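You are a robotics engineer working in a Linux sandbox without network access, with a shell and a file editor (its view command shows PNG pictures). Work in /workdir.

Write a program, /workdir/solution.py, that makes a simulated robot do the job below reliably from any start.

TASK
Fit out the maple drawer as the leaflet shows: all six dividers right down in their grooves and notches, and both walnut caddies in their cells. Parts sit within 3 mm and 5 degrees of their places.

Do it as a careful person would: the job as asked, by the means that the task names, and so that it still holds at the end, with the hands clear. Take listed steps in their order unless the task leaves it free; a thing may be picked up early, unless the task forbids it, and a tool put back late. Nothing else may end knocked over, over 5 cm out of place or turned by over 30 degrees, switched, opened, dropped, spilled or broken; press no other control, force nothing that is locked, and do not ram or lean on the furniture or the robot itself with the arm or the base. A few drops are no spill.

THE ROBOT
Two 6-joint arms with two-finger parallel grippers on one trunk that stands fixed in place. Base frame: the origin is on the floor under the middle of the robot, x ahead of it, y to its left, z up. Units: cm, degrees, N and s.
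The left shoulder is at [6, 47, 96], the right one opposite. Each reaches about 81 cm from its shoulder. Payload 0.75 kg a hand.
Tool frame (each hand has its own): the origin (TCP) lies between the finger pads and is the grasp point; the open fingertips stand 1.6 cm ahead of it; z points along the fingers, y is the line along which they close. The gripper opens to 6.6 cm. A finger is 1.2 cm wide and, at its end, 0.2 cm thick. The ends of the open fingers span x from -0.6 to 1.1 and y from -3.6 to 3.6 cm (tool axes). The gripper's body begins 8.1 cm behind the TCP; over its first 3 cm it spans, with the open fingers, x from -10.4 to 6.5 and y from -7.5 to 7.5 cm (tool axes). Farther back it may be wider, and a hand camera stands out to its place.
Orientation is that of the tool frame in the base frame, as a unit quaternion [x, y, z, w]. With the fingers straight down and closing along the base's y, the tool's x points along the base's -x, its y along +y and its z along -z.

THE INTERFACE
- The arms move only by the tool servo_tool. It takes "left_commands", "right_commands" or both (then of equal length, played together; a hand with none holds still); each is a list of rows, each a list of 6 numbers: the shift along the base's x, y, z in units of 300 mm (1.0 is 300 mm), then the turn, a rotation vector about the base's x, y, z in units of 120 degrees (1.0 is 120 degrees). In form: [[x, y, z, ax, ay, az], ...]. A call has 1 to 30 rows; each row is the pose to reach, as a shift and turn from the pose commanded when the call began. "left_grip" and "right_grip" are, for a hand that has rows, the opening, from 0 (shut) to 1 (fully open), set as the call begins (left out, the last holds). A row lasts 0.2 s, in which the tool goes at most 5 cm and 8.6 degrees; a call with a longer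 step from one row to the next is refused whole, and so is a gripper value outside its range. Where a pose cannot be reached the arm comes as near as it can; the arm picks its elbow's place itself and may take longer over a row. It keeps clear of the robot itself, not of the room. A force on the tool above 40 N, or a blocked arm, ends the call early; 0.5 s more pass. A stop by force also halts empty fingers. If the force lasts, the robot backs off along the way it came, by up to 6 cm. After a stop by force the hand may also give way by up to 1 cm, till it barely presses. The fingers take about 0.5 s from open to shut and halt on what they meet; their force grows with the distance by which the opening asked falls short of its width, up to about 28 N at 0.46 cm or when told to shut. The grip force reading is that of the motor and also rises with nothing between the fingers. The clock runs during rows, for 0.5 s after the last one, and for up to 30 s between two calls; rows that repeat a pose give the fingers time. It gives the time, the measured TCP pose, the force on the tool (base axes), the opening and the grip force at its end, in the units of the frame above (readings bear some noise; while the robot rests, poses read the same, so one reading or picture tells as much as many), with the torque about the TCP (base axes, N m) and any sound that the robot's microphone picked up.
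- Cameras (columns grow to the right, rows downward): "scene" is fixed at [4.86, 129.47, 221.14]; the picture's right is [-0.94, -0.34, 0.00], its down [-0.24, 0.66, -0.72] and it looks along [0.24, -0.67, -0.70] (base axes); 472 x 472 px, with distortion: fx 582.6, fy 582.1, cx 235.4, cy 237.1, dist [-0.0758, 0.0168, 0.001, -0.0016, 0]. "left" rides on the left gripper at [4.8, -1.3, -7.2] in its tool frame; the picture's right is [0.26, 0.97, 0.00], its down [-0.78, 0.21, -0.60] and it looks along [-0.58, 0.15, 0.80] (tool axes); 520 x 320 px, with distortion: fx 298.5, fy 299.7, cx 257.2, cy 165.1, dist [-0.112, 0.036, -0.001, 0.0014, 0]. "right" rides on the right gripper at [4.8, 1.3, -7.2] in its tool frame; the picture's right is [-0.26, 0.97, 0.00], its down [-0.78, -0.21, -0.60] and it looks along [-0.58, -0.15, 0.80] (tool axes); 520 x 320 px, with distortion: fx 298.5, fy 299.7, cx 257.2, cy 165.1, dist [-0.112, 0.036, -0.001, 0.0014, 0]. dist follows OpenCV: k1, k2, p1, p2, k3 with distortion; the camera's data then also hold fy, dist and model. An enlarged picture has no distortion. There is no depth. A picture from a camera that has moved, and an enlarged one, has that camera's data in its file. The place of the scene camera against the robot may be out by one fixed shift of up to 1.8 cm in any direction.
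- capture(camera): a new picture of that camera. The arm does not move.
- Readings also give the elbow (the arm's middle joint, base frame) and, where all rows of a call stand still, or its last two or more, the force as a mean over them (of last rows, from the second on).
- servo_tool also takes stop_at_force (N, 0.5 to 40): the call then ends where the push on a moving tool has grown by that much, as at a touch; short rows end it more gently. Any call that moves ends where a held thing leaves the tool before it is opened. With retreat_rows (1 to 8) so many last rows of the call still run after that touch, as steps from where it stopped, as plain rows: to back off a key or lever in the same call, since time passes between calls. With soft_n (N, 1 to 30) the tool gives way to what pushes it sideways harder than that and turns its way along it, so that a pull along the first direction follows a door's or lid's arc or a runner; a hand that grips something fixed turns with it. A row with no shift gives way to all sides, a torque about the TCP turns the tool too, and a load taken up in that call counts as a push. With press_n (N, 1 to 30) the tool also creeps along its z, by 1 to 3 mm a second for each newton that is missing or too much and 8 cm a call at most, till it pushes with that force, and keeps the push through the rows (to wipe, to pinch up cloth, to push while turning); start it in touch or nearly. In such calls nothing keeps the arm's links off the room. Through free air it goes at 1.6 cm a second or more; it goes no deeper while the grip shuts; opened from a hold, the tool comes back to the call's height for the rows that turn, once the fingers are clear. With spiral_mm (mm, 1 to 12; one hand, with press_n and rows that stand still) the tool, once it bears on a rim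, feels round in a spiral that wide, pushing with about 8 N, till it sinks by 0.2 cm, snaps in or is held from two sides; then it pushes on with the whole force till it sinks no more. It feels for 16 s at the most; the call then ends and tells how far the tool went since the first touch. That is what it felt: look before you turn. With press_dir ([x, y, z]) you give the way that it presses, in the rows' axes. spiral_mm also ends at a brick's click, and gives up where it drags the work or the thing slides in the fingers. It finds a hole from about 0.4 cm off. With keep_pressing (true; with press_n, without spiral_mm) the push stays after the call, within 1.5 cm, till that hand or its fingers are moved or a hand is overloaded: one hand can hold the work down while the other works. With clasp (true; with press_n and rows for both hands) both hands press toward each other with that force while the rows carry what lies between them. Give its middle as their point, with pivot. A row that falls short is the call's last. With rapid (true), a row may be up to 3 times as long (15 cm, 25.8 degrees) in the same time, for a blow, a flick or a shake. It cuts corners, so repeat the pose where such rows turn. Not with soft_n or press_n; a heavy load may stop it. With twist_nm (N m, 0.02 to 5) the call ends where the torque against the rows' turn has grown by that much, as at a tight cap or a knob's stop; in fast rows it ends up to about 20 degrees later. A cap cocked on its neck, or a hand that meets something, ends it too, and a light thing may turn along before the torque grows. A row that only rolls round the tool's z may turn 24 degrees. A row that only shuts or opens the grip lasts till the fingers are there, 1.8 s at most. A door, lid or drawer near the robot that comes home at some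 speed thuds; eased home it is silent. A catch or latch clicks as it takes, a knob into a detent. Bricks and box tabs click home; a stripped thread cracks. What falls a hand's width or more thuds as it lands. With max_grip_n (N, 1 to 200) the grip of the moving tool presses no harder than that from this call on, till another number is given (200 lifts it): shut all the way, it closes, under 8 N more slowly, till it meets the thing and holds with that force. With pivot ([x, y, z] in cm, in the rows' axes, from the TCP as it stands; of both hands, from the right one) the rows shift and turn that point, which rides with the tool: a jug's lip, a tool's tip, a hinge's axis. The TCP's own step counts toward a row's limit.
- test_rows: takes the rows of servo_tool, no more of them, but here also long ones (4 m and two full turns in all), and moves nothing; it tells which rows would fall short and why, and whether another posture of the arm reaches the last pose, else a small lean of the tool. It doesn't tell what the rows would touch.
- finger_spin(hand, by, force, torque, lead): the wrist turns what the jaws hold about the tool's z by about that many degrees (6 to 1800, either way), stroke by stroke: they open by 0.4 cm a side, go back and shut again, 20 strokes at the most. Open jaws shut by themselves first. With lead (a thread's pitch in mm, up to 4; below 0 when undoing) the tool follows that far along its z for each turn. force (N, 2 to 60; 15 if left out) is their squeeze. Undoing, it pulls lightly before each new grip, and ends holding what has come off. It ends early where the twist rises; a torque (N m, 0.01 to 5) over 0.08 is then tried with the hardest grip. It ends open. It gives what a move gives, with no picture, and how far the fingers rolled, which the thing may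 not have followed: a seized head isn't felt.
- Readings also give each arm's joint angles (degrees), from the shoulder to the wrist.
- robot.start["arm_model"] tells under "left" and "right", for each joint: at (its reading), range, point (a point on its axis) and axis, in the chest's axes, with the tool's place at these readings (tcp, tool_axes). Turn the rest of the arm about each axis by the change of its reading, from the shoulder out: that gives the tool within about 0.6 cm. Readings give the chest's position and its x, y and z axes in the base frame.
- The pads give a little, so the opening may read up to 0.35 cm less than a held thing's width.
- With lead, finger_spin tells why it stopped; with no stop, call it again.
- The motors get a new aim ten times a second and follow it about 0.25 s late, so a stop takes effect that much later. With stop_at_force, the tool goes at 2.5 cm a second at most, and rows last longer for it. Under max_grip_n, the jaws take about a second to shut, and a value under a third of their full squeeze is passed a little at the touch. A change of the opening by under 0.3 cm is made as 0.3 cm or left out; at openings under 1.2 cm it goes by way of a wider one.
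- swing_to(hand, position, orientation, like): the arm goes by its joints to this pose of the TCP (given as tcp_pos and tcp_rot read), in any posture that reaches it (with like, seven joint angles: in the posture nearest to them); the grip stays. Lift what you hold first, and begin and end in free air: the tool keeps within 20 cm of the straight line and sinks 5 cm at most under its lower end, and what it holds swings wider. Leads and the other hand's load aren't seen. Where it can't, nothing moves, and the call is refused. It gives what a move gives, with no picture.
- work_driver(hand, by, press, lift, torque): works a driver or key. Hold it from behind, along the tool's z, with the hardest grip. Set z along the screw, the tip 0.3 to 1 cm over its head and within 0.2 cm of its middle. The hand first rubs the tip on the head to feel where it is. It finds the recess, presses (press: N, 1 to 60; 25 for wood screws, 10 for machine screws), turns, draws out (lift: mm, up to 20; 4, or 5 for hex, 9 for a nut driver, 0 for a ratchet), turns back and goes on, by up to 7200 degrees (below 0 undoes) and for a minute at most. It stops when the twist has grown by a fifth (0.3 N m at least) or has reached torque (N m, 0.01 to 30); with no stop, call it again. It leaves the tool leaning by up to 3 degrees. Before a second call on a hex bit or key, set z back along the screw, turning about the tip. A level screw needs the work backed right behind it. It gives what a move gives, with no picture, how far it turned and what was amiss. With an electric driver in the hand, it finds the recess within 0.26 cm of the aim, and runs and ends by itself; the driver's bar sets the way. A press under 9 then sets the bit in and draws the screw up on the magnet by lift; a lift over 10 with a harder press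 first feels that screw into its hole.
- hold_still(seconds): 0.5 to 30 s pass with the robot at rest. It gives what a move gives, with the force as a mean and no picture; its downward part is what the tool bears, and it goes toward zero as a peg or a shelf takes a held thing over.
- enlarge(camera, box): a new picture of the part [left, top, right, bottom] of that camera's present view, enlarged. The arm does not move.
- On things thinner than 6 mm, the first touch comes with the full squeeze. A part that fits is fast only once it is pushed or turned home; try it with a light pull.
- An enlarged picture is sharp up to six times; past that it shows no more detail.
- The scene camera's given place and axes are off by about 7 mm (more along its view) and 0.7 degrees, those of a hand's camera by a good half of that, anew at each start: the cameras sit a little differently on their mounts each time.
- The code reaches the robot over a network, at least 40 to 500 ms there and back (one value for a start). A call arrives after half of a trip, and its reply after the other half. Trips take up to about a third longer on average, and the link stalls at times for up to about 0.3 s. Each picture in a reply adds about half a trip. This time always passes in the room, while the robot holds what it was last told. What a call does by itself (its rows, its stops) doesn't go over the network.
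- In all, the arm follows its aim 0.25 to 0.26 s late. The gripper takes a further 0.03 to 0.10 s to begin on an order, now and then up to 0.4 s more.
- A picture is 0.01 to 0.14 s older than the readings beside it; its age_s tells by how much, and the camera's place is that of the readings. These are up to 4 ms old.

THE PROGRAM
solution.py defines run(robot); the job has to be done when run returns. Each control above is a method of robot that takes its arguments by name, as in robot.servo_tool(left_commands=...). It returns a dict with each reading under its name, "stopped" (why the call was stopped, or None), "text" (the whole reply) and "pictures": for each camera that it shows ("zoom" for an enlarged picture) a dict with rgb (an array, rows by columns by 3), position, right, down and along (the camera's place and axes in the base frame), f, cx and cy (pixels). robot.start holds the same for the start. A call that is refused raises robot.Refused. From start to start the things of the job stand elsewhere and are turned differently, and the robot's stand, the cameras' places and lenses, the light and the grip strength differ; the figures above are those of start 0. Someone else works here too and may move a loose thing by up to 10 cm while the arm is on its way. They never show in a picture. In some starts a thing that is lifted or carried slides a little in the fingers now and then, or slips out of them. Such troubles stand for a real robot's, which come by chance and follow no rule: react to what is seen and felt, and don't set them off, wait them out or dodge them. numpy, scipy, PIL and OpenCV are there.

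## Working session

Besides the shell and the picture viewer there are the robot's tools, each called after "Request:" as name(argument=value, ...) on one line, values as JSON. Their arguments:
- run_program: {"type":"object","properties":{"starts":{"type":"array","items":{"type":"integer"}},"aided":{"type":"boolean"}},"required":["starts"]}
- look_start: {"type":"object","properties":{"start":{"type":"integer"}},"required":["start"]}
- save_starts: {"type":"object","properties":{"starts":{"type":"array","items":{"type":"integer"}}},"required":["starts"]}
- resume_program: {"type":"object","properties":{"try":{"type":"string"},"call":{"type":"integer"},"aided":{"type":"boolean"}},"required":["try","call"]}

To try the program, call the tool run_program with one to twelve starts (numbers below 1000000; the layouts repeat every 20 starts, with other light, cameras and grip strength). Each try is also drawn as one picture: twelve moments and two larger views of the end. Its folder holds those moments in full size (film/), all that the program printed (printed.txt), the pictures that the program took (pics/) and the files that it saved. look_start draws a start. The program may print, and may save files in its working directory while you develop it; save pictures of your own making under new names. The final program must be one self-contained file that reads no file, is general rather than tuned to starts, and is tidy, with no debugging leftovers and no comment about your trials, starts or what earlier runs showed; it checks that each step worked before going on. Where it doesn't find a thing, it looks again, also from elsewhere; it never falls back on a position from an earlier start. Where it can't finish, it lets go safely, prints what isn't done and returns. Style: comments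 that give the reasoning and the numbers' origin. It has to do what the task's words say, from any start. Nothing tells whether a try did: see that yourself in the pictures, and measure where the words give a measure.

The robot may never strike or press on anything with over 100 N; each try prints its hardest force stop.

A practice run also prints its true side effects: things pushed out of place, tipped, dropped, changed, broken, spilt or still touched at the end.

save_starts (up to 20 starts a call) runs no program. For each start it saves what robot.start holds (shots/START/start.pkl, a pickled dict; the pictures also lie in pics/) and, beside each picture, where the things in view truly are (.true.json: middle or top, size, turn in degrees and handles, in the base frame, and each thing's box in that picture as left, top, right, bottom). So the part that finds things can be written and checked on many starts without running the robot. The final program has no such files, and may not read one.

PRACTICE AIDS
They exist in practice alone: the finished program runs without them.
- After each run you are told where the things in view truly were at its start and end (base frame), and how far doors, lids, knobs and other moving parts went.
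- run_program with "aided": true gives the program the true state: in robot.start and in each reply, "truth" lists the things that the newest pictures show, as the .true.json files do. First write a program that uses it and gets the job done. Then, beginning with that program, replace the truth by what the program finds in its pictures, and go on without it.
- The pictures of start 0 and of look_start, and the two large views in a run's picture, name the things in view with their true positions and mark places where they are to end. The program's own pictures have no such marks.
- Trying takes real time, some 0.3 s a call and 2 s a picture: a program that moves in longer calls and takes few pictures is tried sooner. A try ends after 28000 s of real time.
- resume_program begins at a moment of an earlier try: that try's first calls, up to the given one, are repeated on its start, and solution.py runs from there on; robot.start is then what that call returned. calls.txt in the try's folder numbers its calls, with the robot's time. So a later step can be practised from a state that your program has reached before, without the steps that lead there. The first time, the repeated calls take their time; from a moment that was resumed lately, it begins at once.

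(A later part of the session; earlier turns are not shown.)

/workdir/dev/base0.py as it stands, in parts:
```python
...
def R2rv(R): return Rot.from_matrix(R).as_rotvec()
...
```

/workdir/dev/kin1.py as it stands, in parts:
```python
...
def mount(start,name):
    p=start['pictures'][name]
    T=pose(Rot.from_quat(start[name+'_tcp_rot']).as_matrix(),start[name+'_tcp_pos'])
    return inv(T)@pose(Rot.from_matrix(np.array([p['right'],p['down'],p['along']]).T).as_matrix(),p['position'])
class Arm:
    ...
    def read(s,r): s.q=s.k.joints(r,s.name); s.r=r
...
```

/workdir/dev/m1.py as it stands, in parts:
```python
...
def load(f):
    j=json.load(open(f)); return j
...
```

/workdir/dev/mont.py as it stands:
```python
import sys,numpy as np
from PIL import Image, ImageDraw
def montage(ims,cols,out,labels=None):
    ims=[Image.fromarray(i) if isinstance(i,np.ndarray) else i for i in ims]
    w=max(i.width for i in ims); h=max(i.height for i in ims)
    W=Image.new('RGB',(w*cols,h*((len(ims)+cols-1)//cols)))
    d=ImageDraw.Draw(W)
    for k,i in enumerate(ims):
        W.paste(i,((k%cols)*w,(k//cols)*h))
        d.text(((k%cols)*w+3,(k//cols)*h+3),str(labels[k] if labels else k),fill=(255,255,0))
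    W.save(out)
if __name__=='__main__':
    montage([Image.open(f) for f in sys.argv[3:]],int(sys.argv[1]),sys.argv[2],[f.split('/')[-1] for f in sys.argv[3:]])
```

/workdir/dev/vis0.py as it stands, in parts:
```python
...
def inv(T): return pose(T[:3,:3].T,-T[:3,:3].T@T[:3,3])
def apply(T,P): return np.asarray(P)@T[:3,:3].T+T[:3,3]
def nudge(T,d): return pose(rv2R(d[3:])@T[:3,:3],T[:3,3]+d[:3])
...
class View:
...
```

View /workdir/pics/m.png

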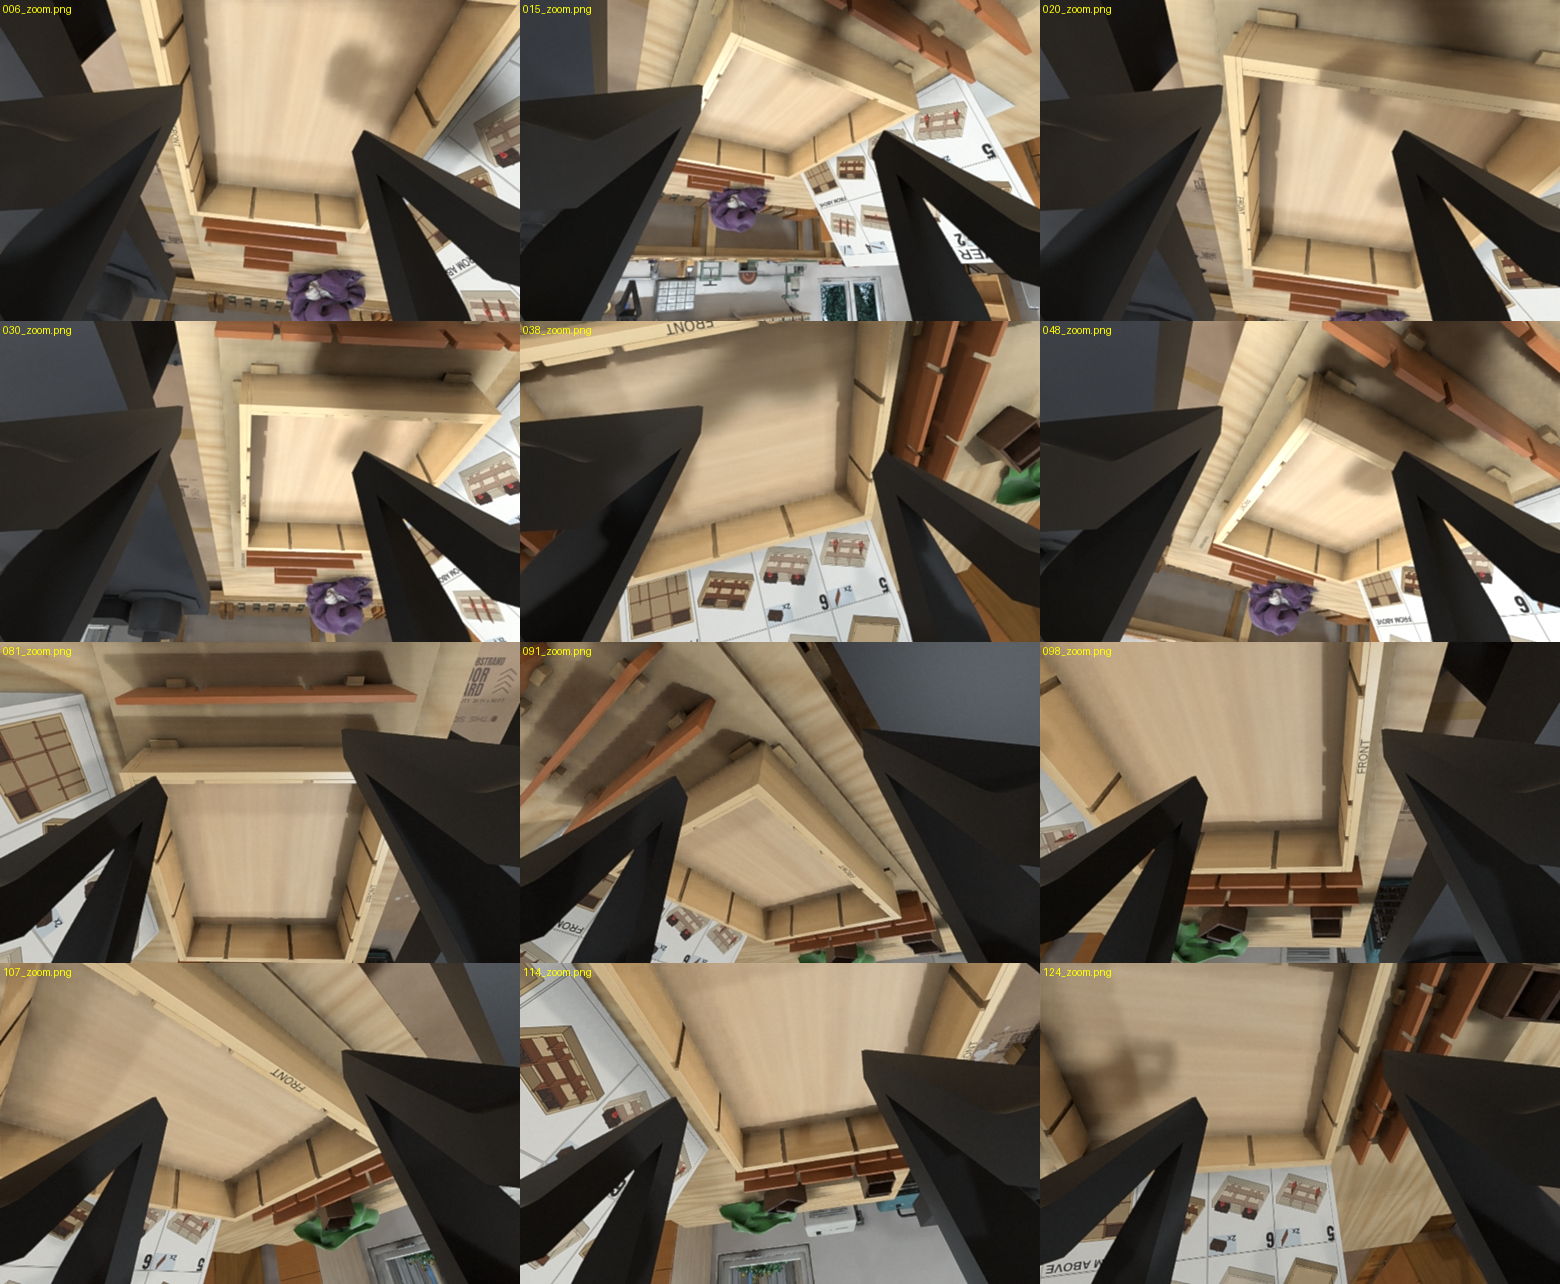

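```bash
cd /workdir/dev; cat > t5.py <<'E'
from kin1 import *
from mont import montage
np.set_printoptions(precision=2,suppress=True,linewidth=200)
ims=[]
for s in range(20):
    d=pickle.load(open(f'../shots/{s}/start.pkl','rb'))
    if s==0: print(d.keys()); print({k:v for k,v in d['pictures']['left'].items() if k!='rgb'})
    o=[]
    for h in('left','right'):
        M=mount(d,h); p=d['pictures'][h]
        o+=[M[:3,3],np.degrees(R2rv(M[:3,:3])),round(p['f']),round(p['cx']),round(p['cy']),p['rgb'].shape[:2]]
        if s<8: ims.append(View(p).rgb)
    print(s,*o,d['chest position'],d['pictures']['scene']['position'],round(d['pictures']['scene']['f']))
montage(ims,4,'../pics/m.png')
E
python3 t5.py
```

```text
dict_keys(['stopped', 'text', 'time_s', 'left_tcp_pos', 'left_tcp_rot', 'left_force', 'left_wrist_torque', 'left_opening', 'left_gripper_force', 'left_joint angles', 'left_elbow', 'right_tcp_pos', 'right_tcp_rot', 'right_force', 'right_wrist_torque', 'right_opening', 'right_gripper_force', 'right_joint angles', 'right_elbow', 'chest position', 'chest axes', 'pictures', 'arm_model'])
{'position': array([ 28.48,  69.7 , 107.09]), 'right': array([-0.26,  0.97, -0.01]), 'down': array([0.79, 0.22, 0.58]), 'along': array([ 0.56,  0.14, -0.82]), 'f': 298.5, 'cx': 257.2, 'cy': 165.1, 'fy': 299.7, 'dist': array([-0.11,  0.04, -0.  ,  0.  ,  0.  ]), 'model': 'radial', 'age_s': 0.036}
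0 [ 4.89 -1.26 -7.22] [-31.24 -24.04  72.5 ] 298 257 165 (320, 520) [ 4.83  1.33 -7.28] [-25.72 -33.32 100.9 ] 298 257 165 (320, 520) [-0.02, 0.01, 95.99] [  4.86 129.47 221.14] 583
1 [ 4.82 -1.23 -7.25] [-31.14 -24.04  72.41] 298 257 165 (320, 520) [ 4.79  1.26 -7.26] [-25.82 -33.35 100.81] 298 257 165 (320, 520) [-0.0, -0.01, 96.02] [   9.39 -107.2   224.69] 583
2 [ 4.79 -1.29 -7.22] [-31.27 -23.93  72.4 ] 298 257 165 (320, 520) [ 4.8   1.25 -7.23] [-25.65 -33.34 100.89] 298 257 165 (320, 520) [-0.02, 0.0, 96.03] [ 17.05 -51.32 162.43] 428
3 [ 4.84 -1.32 -7.24] [-31.13 -23.92  72.49] 298 257 165 (320, 520) [ 4.85  1.24 -7.25] [-25.61 -33.31 100.91] 298 257 165 (320, 520) [0.0, 0.0, 96.02] [-21.72  85.38 175.6 ] 550
4 [ 4.79 -1.26 -7.26] [-31.06 -24.21  72.45] 298 257 165 (320, 520) [ 4.78  1.27 -7.23] [-25.66 -33.55 100.83] 298 257 165 (320, 520) [-0.02, 0.0, 96.0] [-51.63  63.83 220.89] 583
5 [ 4.8  -1.29 -7.26] [-31.05 -24.01  72.49] 298 257 165 (320, 520) [ 4.82  1.26 -7.29] [-25.54 -33.38 100.9 ] 298 257 165 (320, 520) [0.0, 0.01, 96.01] [-48.19 -70.2  160.47] 583
6 [ 4.83 -1.32 -7.23] [-31.23 -24.1   72.38] 298 257 165 (320, 520) [ 4.83  1.22 -7.25] [-25.85 -33.39 100.87] 298 257 165 (320, 520) [0.02, 0.01, 95.99] [-23.31 106.59 161.02] 572
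7 [ 4.84 -1.24 -7.22] [-31.2  -24.03  72.41] 298 257 165 (320, 520) [ 4.81  1.33 -7.25] [-25.63 -33.37 100.87] 298 257 165 (320, 520) [-0.01, -0.0, 96.0] [ -1.83  80.06 195.2 ] 534
8 [ 4.81 -1.24 -7.24] [-31.12 -24.04  72.37] 298 257 165 (320, 520) [ 4.75  1.31 -7.23] [-25.75 -33.33 100.81] 298 257 165 (320, 520) [-0.01, -0.0, 96.0] [  3.3   83.52 194.78] 545
9 [ 4.85 -1.26 -7.27] [-31.16 -24.    72.41] 298 257 165 (320, 520) [ 4.85  1.31 -7.25] [-25.74 -33.34 100.88] 298 257 165 (320, 520) [0.01, -0.0, 96.0] [  3.41 -48.5  166.28] 405
10 [ 4.83 -1.24 -7.25] [-31.23 -23.93  72.51] 298 257 165 (320, 520) [ 4.77  1.28 -7.23] [-25.77 -33.33 100.92] 298 257 165 (320, 520) [-0.0, -0.02, 96.0] [-22.31  78.83 188.53] 552
11 [ 4.82 -1.22 -7.24] [-31.08 -23.95  72.36] 298 257 165 (320, 520) [ 4.8   1.31 -7.26] [-25.54 -33.39 100.73] 298 257 165 (320, 520) [-0.01, 0.01, 95.99] [  3.27  90.51 178.96] 583
12 [ 4.86 -1.26 -7.26] [-31.12 -24.09  72.39] 298 257 165 (320, 520) [ 4.83  1.33 -7.27] [-25.69 -33.46 100.84] 298 257 165 (320, 520) [-0.0, 0.01, 96.0] [ 52.4   83.79 150.29] 416
13 [ 4.82 -1.26 -7.22] [-31.16 -24.01  72.4 ] 298 257 165 (320, 520) [ 4.82  1.25 -7.27] [-25.8  -33.3  100.79] 298 257 165 (320, 520) [-0.0, 0.01, 96.03] [ -22.89 -104.92  195.13] 583
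14 [ 4.81 -1.26 -7.24] [-31.2  -24.02  72.46] 298 257 165 (320, 520) [ 4.79  1.26 -7.26] [-25.79 -33.43 100.89] 298 257 165 (320, 520) [-0.02, 0.01, 96.01] [ -2.58 -84.85 166.14] 583
15 [ 4.86 -1.27 -7.23] [-31.09 -23.95  72.3 ] 298 257 165 (320, 520) [ 4.86  1.34 -7.26] [-25.66 -33.34 100.72] 298 257 165 (320, 520) [-0.01, 0.01, 96.0] [-41.72  85.27 218.06] 583
16 [ 4.81 -1.25 -7.24] [-31.26 -23.98  72.38] 298 257 165 (320, 520) [ 4.76  1.29 -7.25] [-25.77 -33.35 100.85] 298 257 165 (320, 520) [0.0, 0.01, 95.99] [ 22.31 -48.   164.99] 450
17 [ 4.8  -1.3  -7.22] [-31.23 -23.94  72.41] 298 257 165 (320, 520) [ 4.86  1.22 -7.23] [-25.83 -33.34 100.78] 298 257 165 (320, 520) [-0.01, -0.0, 96.01] [  3.41  69.76 163.32] 425
18 [ 4.78 -1.29 -7.26] [-31.22 -23.84  72.29] 298 257 165 (320, 520) [ 4.86  1.22 -7.25] [-25.83 -33.25 100.75] 298 257 165 (320, 520) [-0.01, 0.01, 96.01] [ 19.03  93.9  179.18] 583
19 [ 4.82 -1.3  -7.23] [-31.3  -23.84  72.4 ] 298 257 165 (320, 520) [ 4.85  1.25 -7.25] [-25.74 -33.33 100.87] 298 257 165 (320, 520) [-0.01, 0.0, 96.01] [-22.78 118.5  211.05] 583
```

View /workdir/pics/m.png

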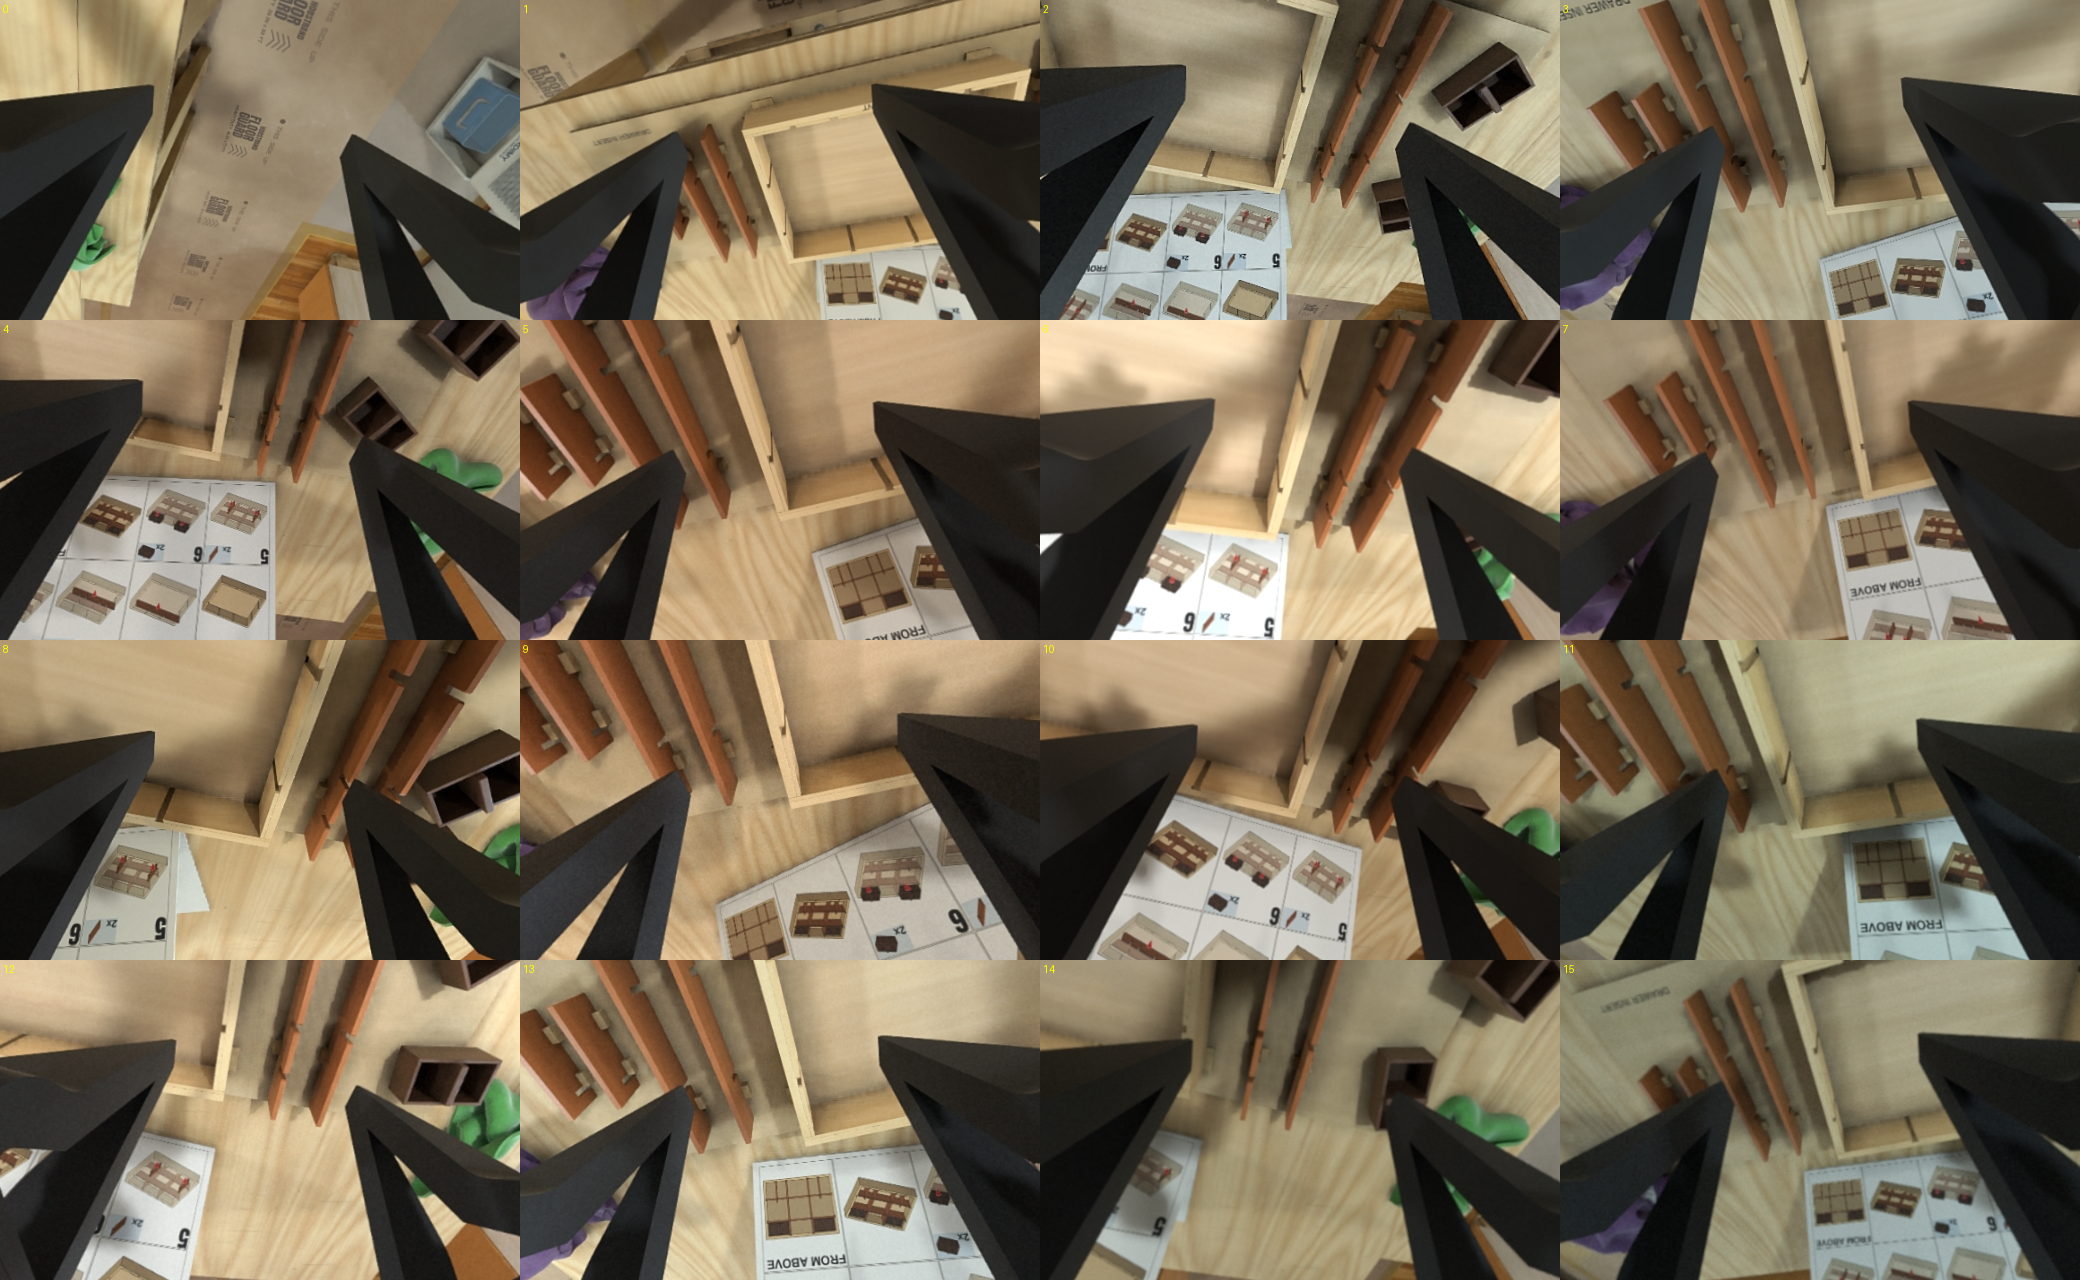

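```bash
cd /workdir/dev; cat > t6.py <<'E'
from kin1 import *
from mont import montage
import sys
np.set_printoptions(precision=2,suppress=True,linewidth=200)
def classes(rgb):
    I=np.log(cv2.GaussianBlur(rgb.astype(np.float32),(0,0),.8)+4)
    Y=I.mean(2); red=I[...,0]-I[...,1]; yel=I[...,1]-I[...,2]
    wood=(yel>.12)&(yel<.5)&(Y>np.percentile(Y,55))&(np.abs(red-.13)<.15)
    Y0,r0,y0=[np.median(a[wood]) for a in (Y,red,yel)]
    return Y-Y0,red-r0,yel-y0,(np.exp(Y0),r0,y0)
ims=[];sc=np.zeros((400,1200,3),np.uint8)
for s in (1,3,4,5,7,12):
    d=pickle.load(open(f'../shots/{s}/start.pkl','rb'))
    for h in('left','scene'):
        rgb=View(d['pictures'][h]).rgb
        Y,r,y,w=classes(rgb); print(s,h,np.array(w))
        o=np.stack([np.clip((r-.2)/.15,0,1)*(y>-.15)*(Y>-1.3),(Y<-.85)*np.clip((r+.0)/.1,0,1)*.8,(Y<-.55)*np.clip((.03-r)/.06,0,1)*(y<-.08)],2)
        if h=='scene': rgb=rgb[80:400]; o=o[80:400]
        ims+=[rgb,(o*255).astype(np.uint8)]
montage(ims,4,'../pics/m.png')
E
python3 t6.py
```

```text
1 left [164.16   0.06   0.2 ]
1 scene [158.64   0.07   0.2 ]
3 left [197.91   0.11   0.22]
3 scene [162.86   0.06   0.2 ]
4 left [166.38   0.13   0.27]
4 scene [167.05   0.19   0.26]
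5 left [151.6    0.14   0.25]
5 scene [130.21   0.17   0.28]
7 left [143.41   0.08   0.25]
7 scene [128.97   0.13   0.27]
12 left [169.89   0.19   0.3 ]
12 scene [157.18   0.18   0.31]
```

View /workdir/pics/m.png

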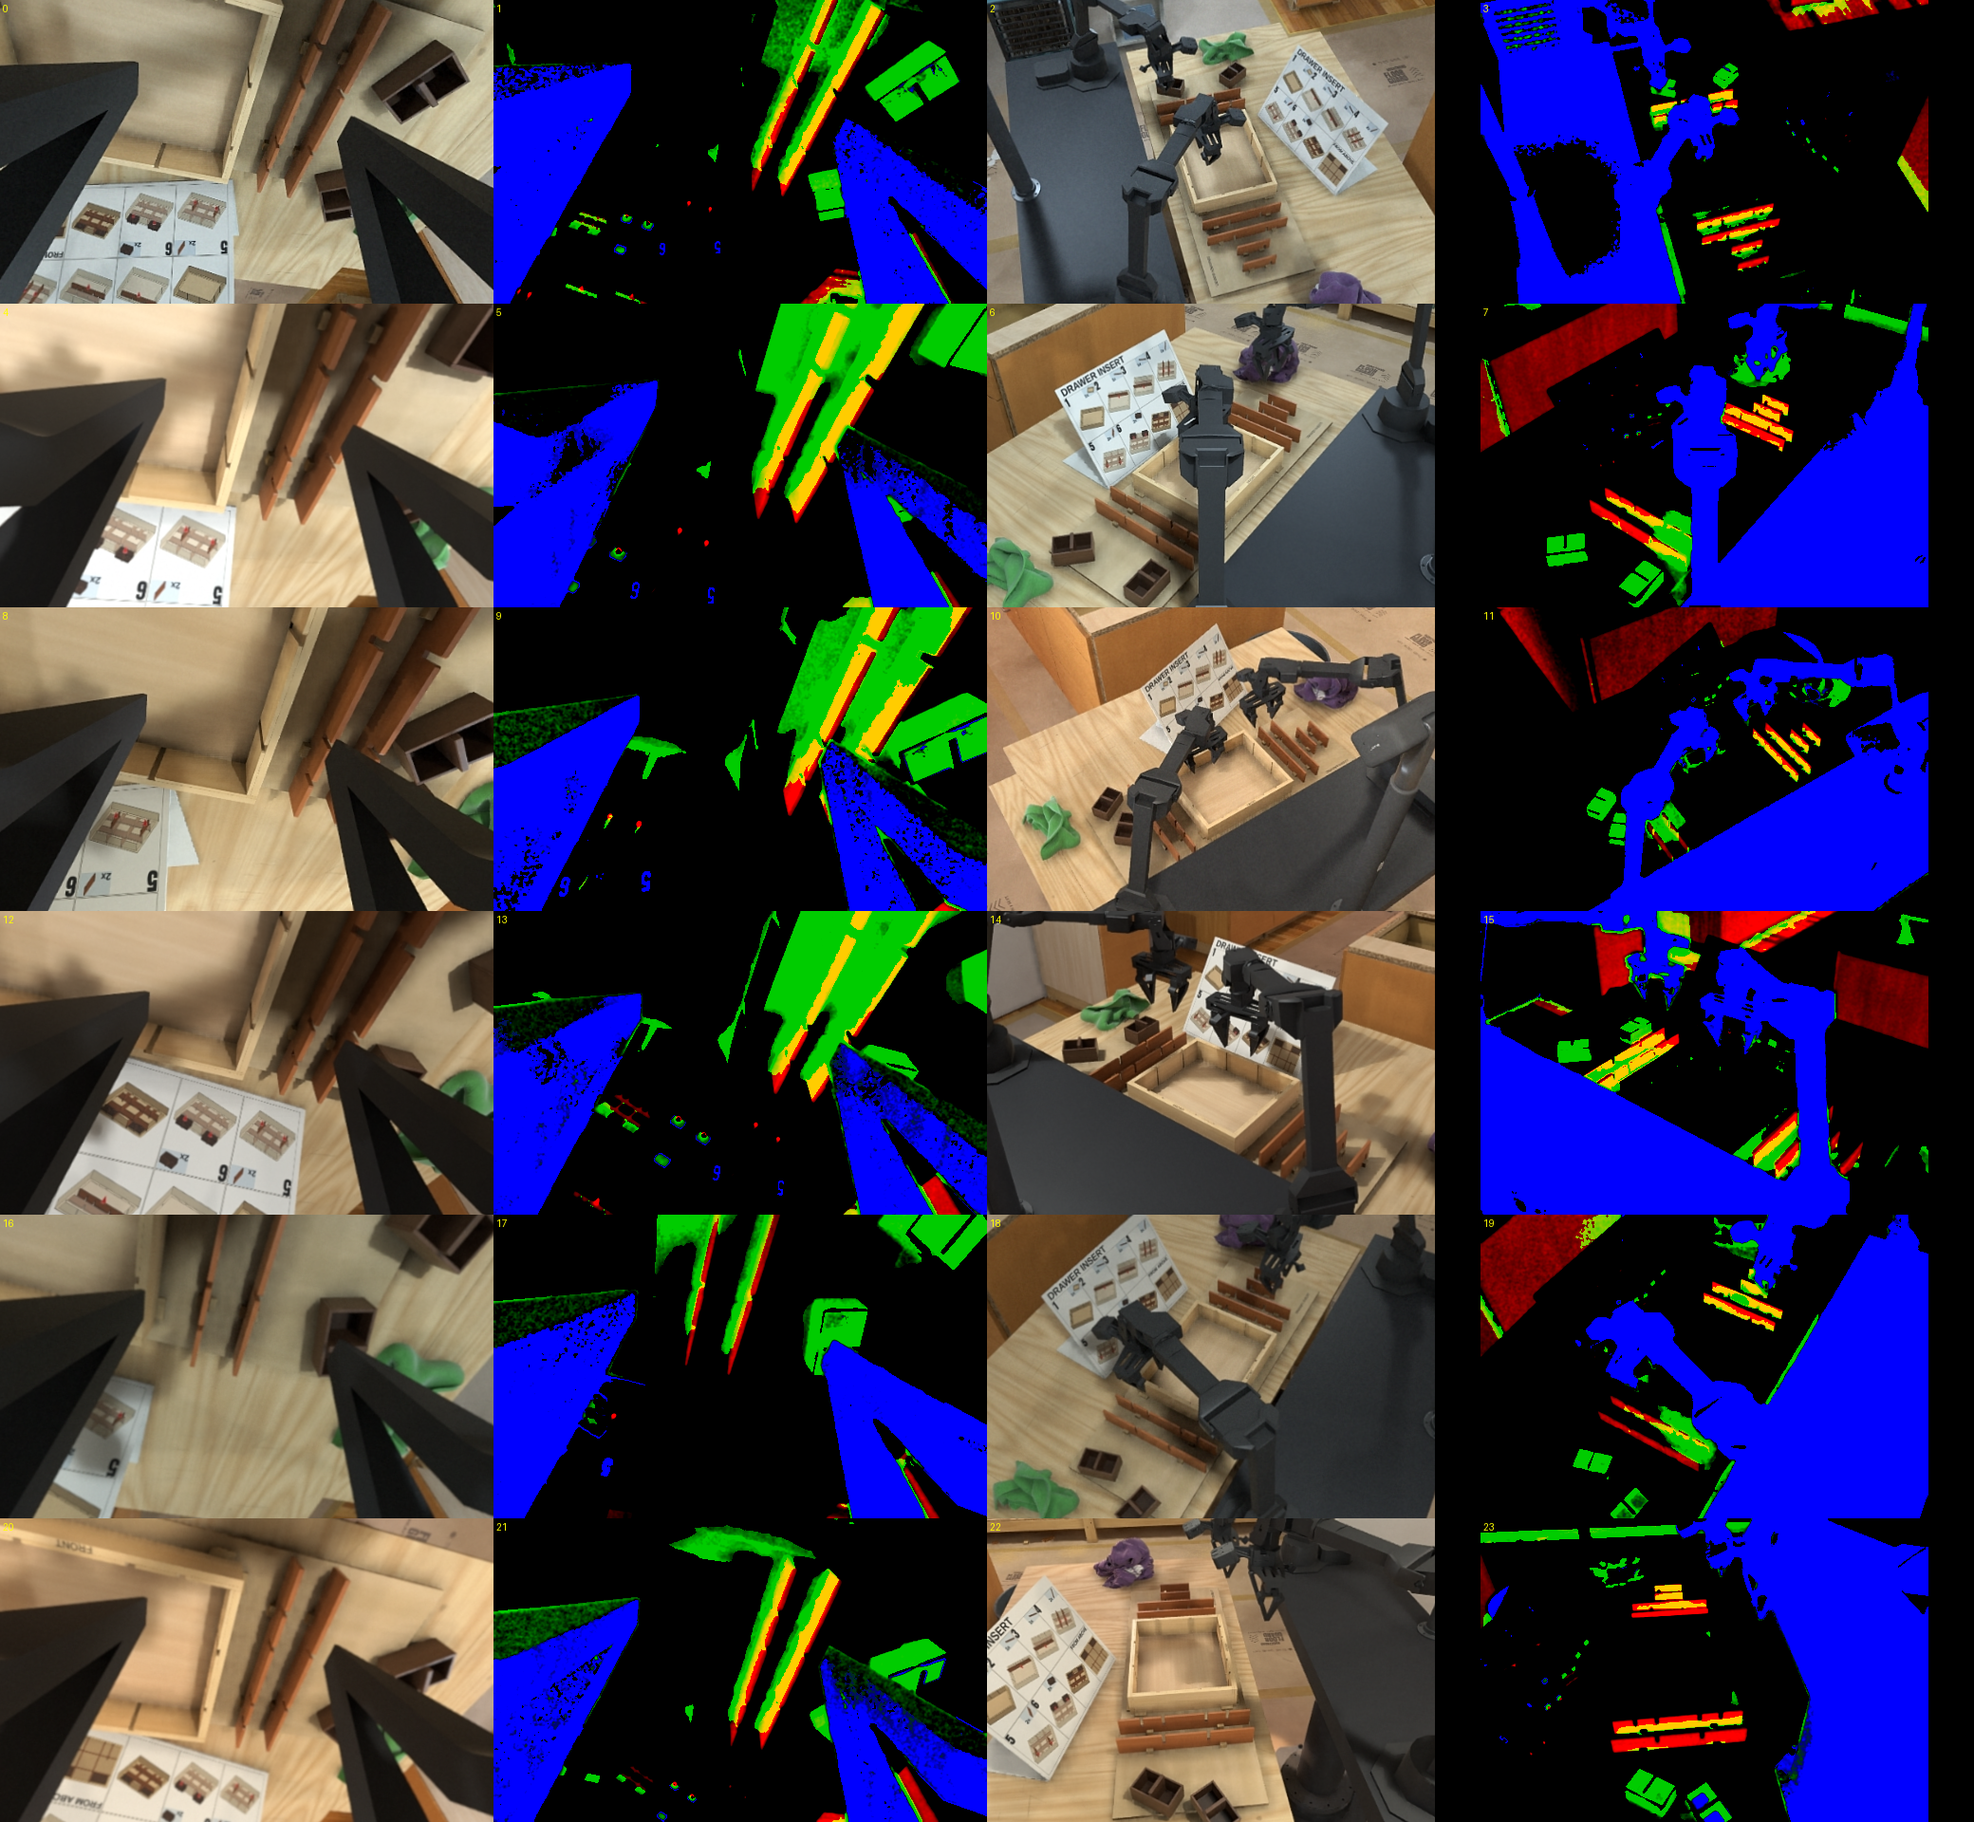

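```bash
cd /workdir/dev; cat > t7.py <<'E'
from kin1 import *
from scipy.optimize import least_squares
from scipy.ndimage import map_coordinates
from mont import montage
np.set_printoptions(precision=2,suppress=True,linewidth=200)
V=[]
Ms={h:[] for h in('left','right')}
for s in range(20):
    d=pickle.load(open(f'../shots/{s}/start.pkl','rb'))
    for h in Ms:
        v=View(d['pictures'][h]); v.h_=h; Ms[h].append(mount(d,h)); V.append(v); v.Y=np.log(v.lin.mean(2)+10)
for h in Ms:
    M=np.mean(Ms[h],0); M[:3,:3]=Rot.from_matrix(M[:3,:3]).as_matrix(); Ms[h]=M; print(h,M.round(4))
# params: xa xb ztip  cx(at z=-3)  dx dy (at z=-3)  ty
p0=np.array([.6,-.6,1.6,-.9,2.4,1.6,.2])
def lines(p):
    A=[p[0],0,p[2]];B=[p[1],0,p[2]];A2=[p[0],p[6],p[2]];C=[p[3],0,-2];D=[p[4],p[5],-2]
    L=np.array([[D,A2],[A,B],[B,C]])+[0,3.3,0]
    return np.r_[L,(L*[1,-1,1])[:,::-1]]
def proj(v,c,X):
    C=apply(inv(nudge(Ms[v.h_],c)),X); return C[...,:2]/C[...,2:]*v.f+v.c
def pts(v,c,p):
    U=proj(v,c,lines(p)); out=[];k=[]
    for i,(a,b) in enumerate(U):
        n=5 if i%3==1 else 14
        t=np.linspace(.15,.85,n) if i%3==1 else np.linspace(.04,.96,n)
        d=(b-a)/np.linalg.norm(b-a); out.append(np.c_[a+t[:,None]*(b-a),np.tile([d[1],-d[0]],(n,1))]); k+=[i]*n
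    return np.concatenate(out),np.array(k)
def score(v,c,p,w):
    P,k=pts(v,c,p); f=lambda s:map_coordinates(v.Y,(P[:,:2]+s*P[:,2:]).T[::-1],order=1,mode='nearest')
    return np.clip(f(w)-f(-w),-.7,.7).sum()
cs=np.zeros((40,6)); p=p0.copy(); rng=np.random.default_rng(0)
print(score(V[2],cs[0],p,15))
sg=np.sign(sum(score(v,cs[0],p,15) for v in V))
for rnd in range(4):
    obs=[]
    for i,v in enumerate(V):
        for w in ((14,8,4) if rnd==0 else (4,)):
            c=cs[i]+np.r_[np.zeros((1,6)),np.c_[rng.normal(0,w*.02,(150,3)),np.zeros((150,3))]]
            cs[i]=c[np.argmax([sg*score(v,a,p,w) for a in c])]
        P,k=pts(v,cs[i],p); R=(12,6,4,3)[rnd]; s=np.arange(-R,R+.1,.25)
        G=P[:,None,:2]+s[None,:,None]*P[:,None,2:]*sg
        L=map_coordinates(v.lin.mean(2),G.transpose(2,0,1)[::-1],order=3,mode='nearest'); D=L[:,4:]-L[:,:-4]
        j=D.argmax(1); ok=(D.max(1)>8)&(G.min((1,2))>2)&(G[...,0].max(1)<517)&(G[...,1].max(1)<317)
        obs.append((G[np.arange(len(G)),j+2][ok],k[ok]))
    def res(x):
        p=x[:7]; c=x[7:].reshape(40,6); r=[]
        for v,ci,(u,k) in zip(V,c,obs):
            U=proj(v,ci,lines(p)); d=U[:,1]-U[:,0]; d/=np.linalg.norm(d,axis=1)[:,None]
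            e=u-U[k,0]; r.append((e[:,0]*d[k,1]-e[:,1]*d[k,0])/.5)
        return np.concatenate(r+[(c/[.25,.25,.25,.005,.005,.005]).ravel(),(p-p0)/[1,1,.3,3,3,3,.05]])
    r=least_squares(res,np.r_[p,cs.ravel()],loss='soft_l1',max_nfev=8); p=r.x[:7]; cs=r.x[7:].reshape(40,6)
    print(p,np.median(np.abs(r.fun))*.5,cs[::2].mean(0),cs[1::2].mean(0),cs.std(0)*[1,1,1,57,57,57])
ims=[]
for i in range(2,8):
    im=V[i].rgb.copy()
    for a,b in proj(V[i],cs[i],lines(p)): cv2.line(im,tuple((a*16).astype(int)),tuple((b*16).astype(int)),(0,255,0),1,cv2.LINE_AA,4)
    ims.append(im)
montage(ims,3,'../pics/m.png')
E
time python3 t7.py
```

```text
left [[ 0.26 -0.78 -0.58  4.82]
 [ 0.97  0.21  0.15 -1.27]
 [ 0.   -0.6   0.8  -7.24]
 [ 0.    0.    0.    1.  ]]
right [[-0.26 -0.78 -0.58  4.82]
 [ 0.97 -0.21 -0.15  1.28]
 [-0.   -0.6   0.8  -7.25]
 [ 0.    0.    0.    1.  ]]
-25.424644
[ 0.58 -0.52  1.63 -0.86  2.31  1.6   0.2 ] 1.5896726111406787 [-0.01 -0.03  0.35  0.   -0.01 -0.01] [-0.05 -0.08  0.52 -0.   -0.01  0.  ] [0.28 0.27 0.32 0.31 0.32 0.45]
[ 0.56 -0.44  1.69 -0.87  2.26  1.59  0.2 ] 1.0489389961218851 [ 0.02 -0.06  0.36  0.   -0.01 -0.01] [-0.03 -0.06  0.53 -0.01 -0.01  0.01] [0.3  0.27 0.35 0.51 0.48 0.77]
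[ 0.53 -0.38  1.74 -0.85  2.21  1.59  0.2 ] 0.9311842120085589 [ 0.06 -0.06  0.36  0.01 -0.02 -0.01] [ 0.01 -0.04  0.53 -0.01 -0.02  0.02] [0.3  0.27 0.39 0.65 0.61 1.07]
[ 0.51 -0.34  1.77 -0.83  2.18  1.59  0.2 ] 0.7408507931228296 [ 0.12 -0.07  0.36  0.01 -0.02 -0.01] [ 0.05 -0.01  0.54 -0.01 -0.02  0.02] [0.29 0.28 0.38 0.72 0.75 1.2 ]
real	0m17.400s
user	0m20.342s
sys	0m0.276s
```

View /workdir/pics/m.png

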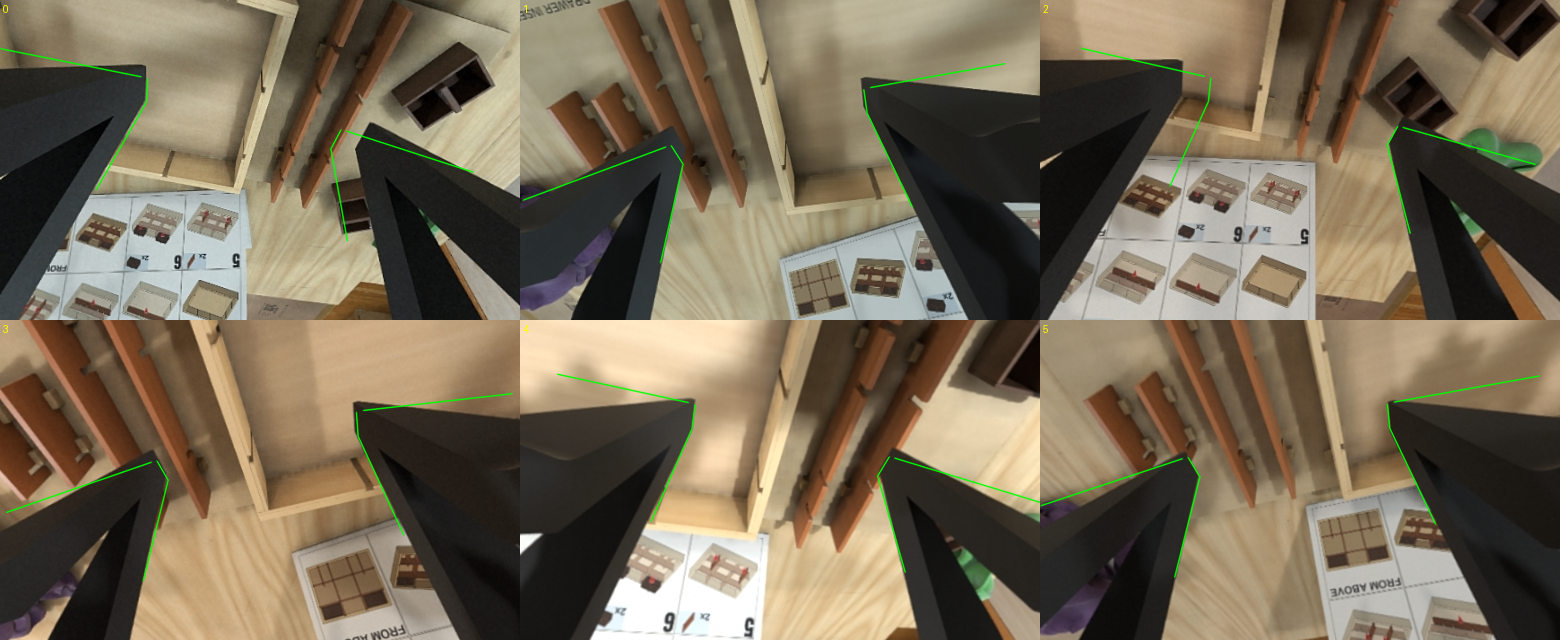

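```bash
cd /workdir/dev; python3 - <<'E'
import re
s=open('t7.py').read()
s=s.replace("cs=np.zeros((40,6)); p=p0.copy()","""def r0(x):
    U=proj(V[6],np.r_[x[7:],0,0,0],lines(x[:7])); out=[]
    for k,u in ((0,(173,80)),(0,(0,107)),(1,(173,82)),(1,(171,108)),(2,(171,108)),(2,(55,320)),(3,(374,130)),(3,(520,215)),(4,(359,155)),(4,(372,131)),(5,(359,155)),(5,(395,300))):
        d=U[k,1]-U[k,0]; d/=np.linalg.norm(d); e=u-U[k,0]; out.append(e[0]*d[1]-e[1]*d[0])
    return np.r_[out,(x[:7]-p0)/[.1,.1,.05,3,3,3,.05],x[7:]/.25]
r=least_squares(r0,np.r_[p0,0,0,0]); print(r.x,r.fun); p0=r.x[:7]
cs=np.zeros((40,6)); p=p0.copy()""").replace("((14,8,4) if rnd==0 else (4,))","((20,14,8,4) if rnd<2 else (4,))").replace("max_nfev=8","max_nfev=25")
open('t7.py','w').write(s)
E
time python3 t7.py | tail -7
```

```text
 [ 0.    0.    0.    1.  ]]
[  3.69  -5.97   2.29  -1.96   6.5    9.52   0.17  14.25  -4.48 -17.35] [ -37.57   22.61 -143.12 -134.89   78.12 -151.47  -34.13   10.43 -119.55 -125.87  -63.5    73.62   30.89  -53.73   13.77   -0.35    1.37    2.64   -0.61   57.01  -17.9   -69.41]
3.984696
[ 3.68 -6.04  2.33 -1.88  6.46  9.53  0.17] 1.5113739884064512 [ 0.25  0.47  0.12 -0.   -0.    0.  ] [-0.25 -0.18 -0.24 -0.    0.01  0.  ] [0.74 0.86 0.76 0.66 0.84 1.19]
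[ 3.84 -6.03  2.3  -1.85  6.42  9.53  0.16] 0.7474966791673175 [ 0.49  0.54 -0.03 -0.   -0.   -0.  ] [-0.19 -0.1  -0.46  0.    0.01  0.01] [1.01 0.94 0.81 0.6  1.28 1.19]
[ 3.82 -6.02  2.28 -1.84  6.42  9.53  0.17] 0.7352032416065357 [ 0.51  0.53 -0.04 -0.01 -0.   -0.  ] [-0.19 -0.1  -0.5  -0.    0.01  0.01] [1.02 0.94 0.8  0.59 1.41 1.23]
[ 3.91 -6.07  2.3  -1.81  6.39  9.61  0.16] 0.5029052062359658 [ 0.53  0.5  -0.06 -0.01 -0.   -0.  ] [-0.21 -0.09 -0.44 -0.    0.01  0.  ] [1.03 0.94 0.79 0.78 1.36 1.19]
real	0m49.969s
user	0m58.209s
sys	0m0.283s
```

View /workdir/pics/m.png

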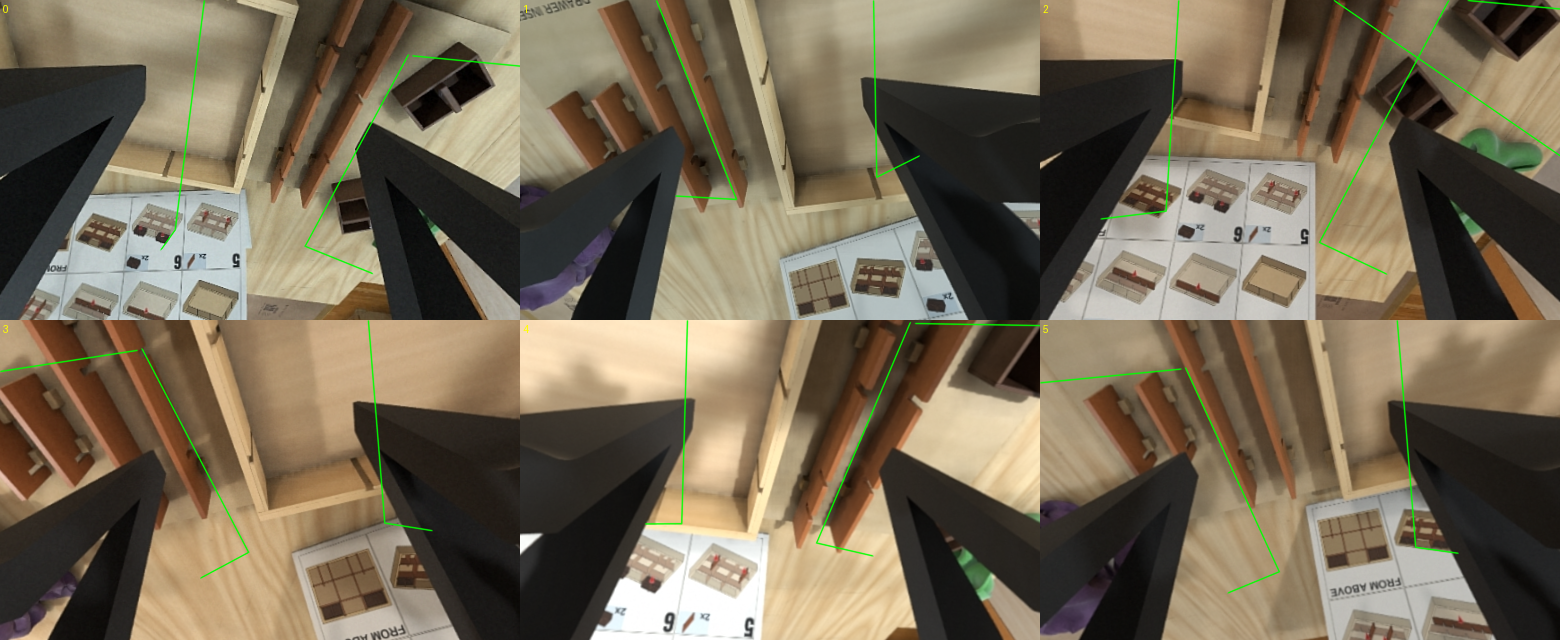

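```bash
cd /workdir/dev; sed -i 's/d=U\[k,1\]-U\[k,0\]; d\/=np.linalg.norm(d); e=u/k=(k+3)%6; d=U[k,1]-U[k,0]; d\/=np.linalg.norm(d); e=u/' t7.py; time python3 t7.py | tail -6
```

```text
[ 0.57 -0.51  1.59 -0.84  1.39  1.15  0.17 -0.37 -0.28  0.24] [ 1.94  0.14 -6.18 -6.44 -3.92  9.2  -2.1  -0.01  3.06  2.64  5.02 -7.68 -0.27  0.88 -0.19  0.02 -0.34 -0.15 -0.64 -1.49 -1.13  0.95]
-7.378286
[ 0.66 -0.42  1.64 -1.01  1.58  0.85 -0.13] 0.18470932626698827 [-0.32  0.25  0.08  0.02  0.    0.01] [-0.33 -0.2   0.15 -0.02 -0.   -0.  ] [0.22 0.32 0.47 1.37 0.43 0.66]
[ 0.63 -0.46  1.83 -1.09  1.61  0.83 -0.15] 0.19834568277270925 [-0.37  0.29  0.3   0.02  0.    0.01] [-0.37 -0.21  0.39 -0.03 -0.   -0.  ] [0.25 0.34 0.54 1.47 0.5  0.75]
[ 0.61 -0.46  1.94 -1.11  1.63  0.88 -0.11] 0.16465041986111117 [-0.35  0.32  0.38  0.02  0.    0.01] [-0.37 -0.23  0.47 -0.03 -0.   -0.  ] [0.25 0.36 0.56 1.53 0.45 0.73]
[ 0.97 -0.1   1.56 -0.69  1.88  0.79 -0.12] 0.1650374395034433 [ 0.    0.31 -0.    0.02  0.    0.01] [-0.02 -0.23  0.08 -0.03 -0.   -0.  ] [0.25 0.36 0.56 1.5  0.45 0.75]
real	1m10.076s
user	1m23.500s
sys	0m0.353s
```

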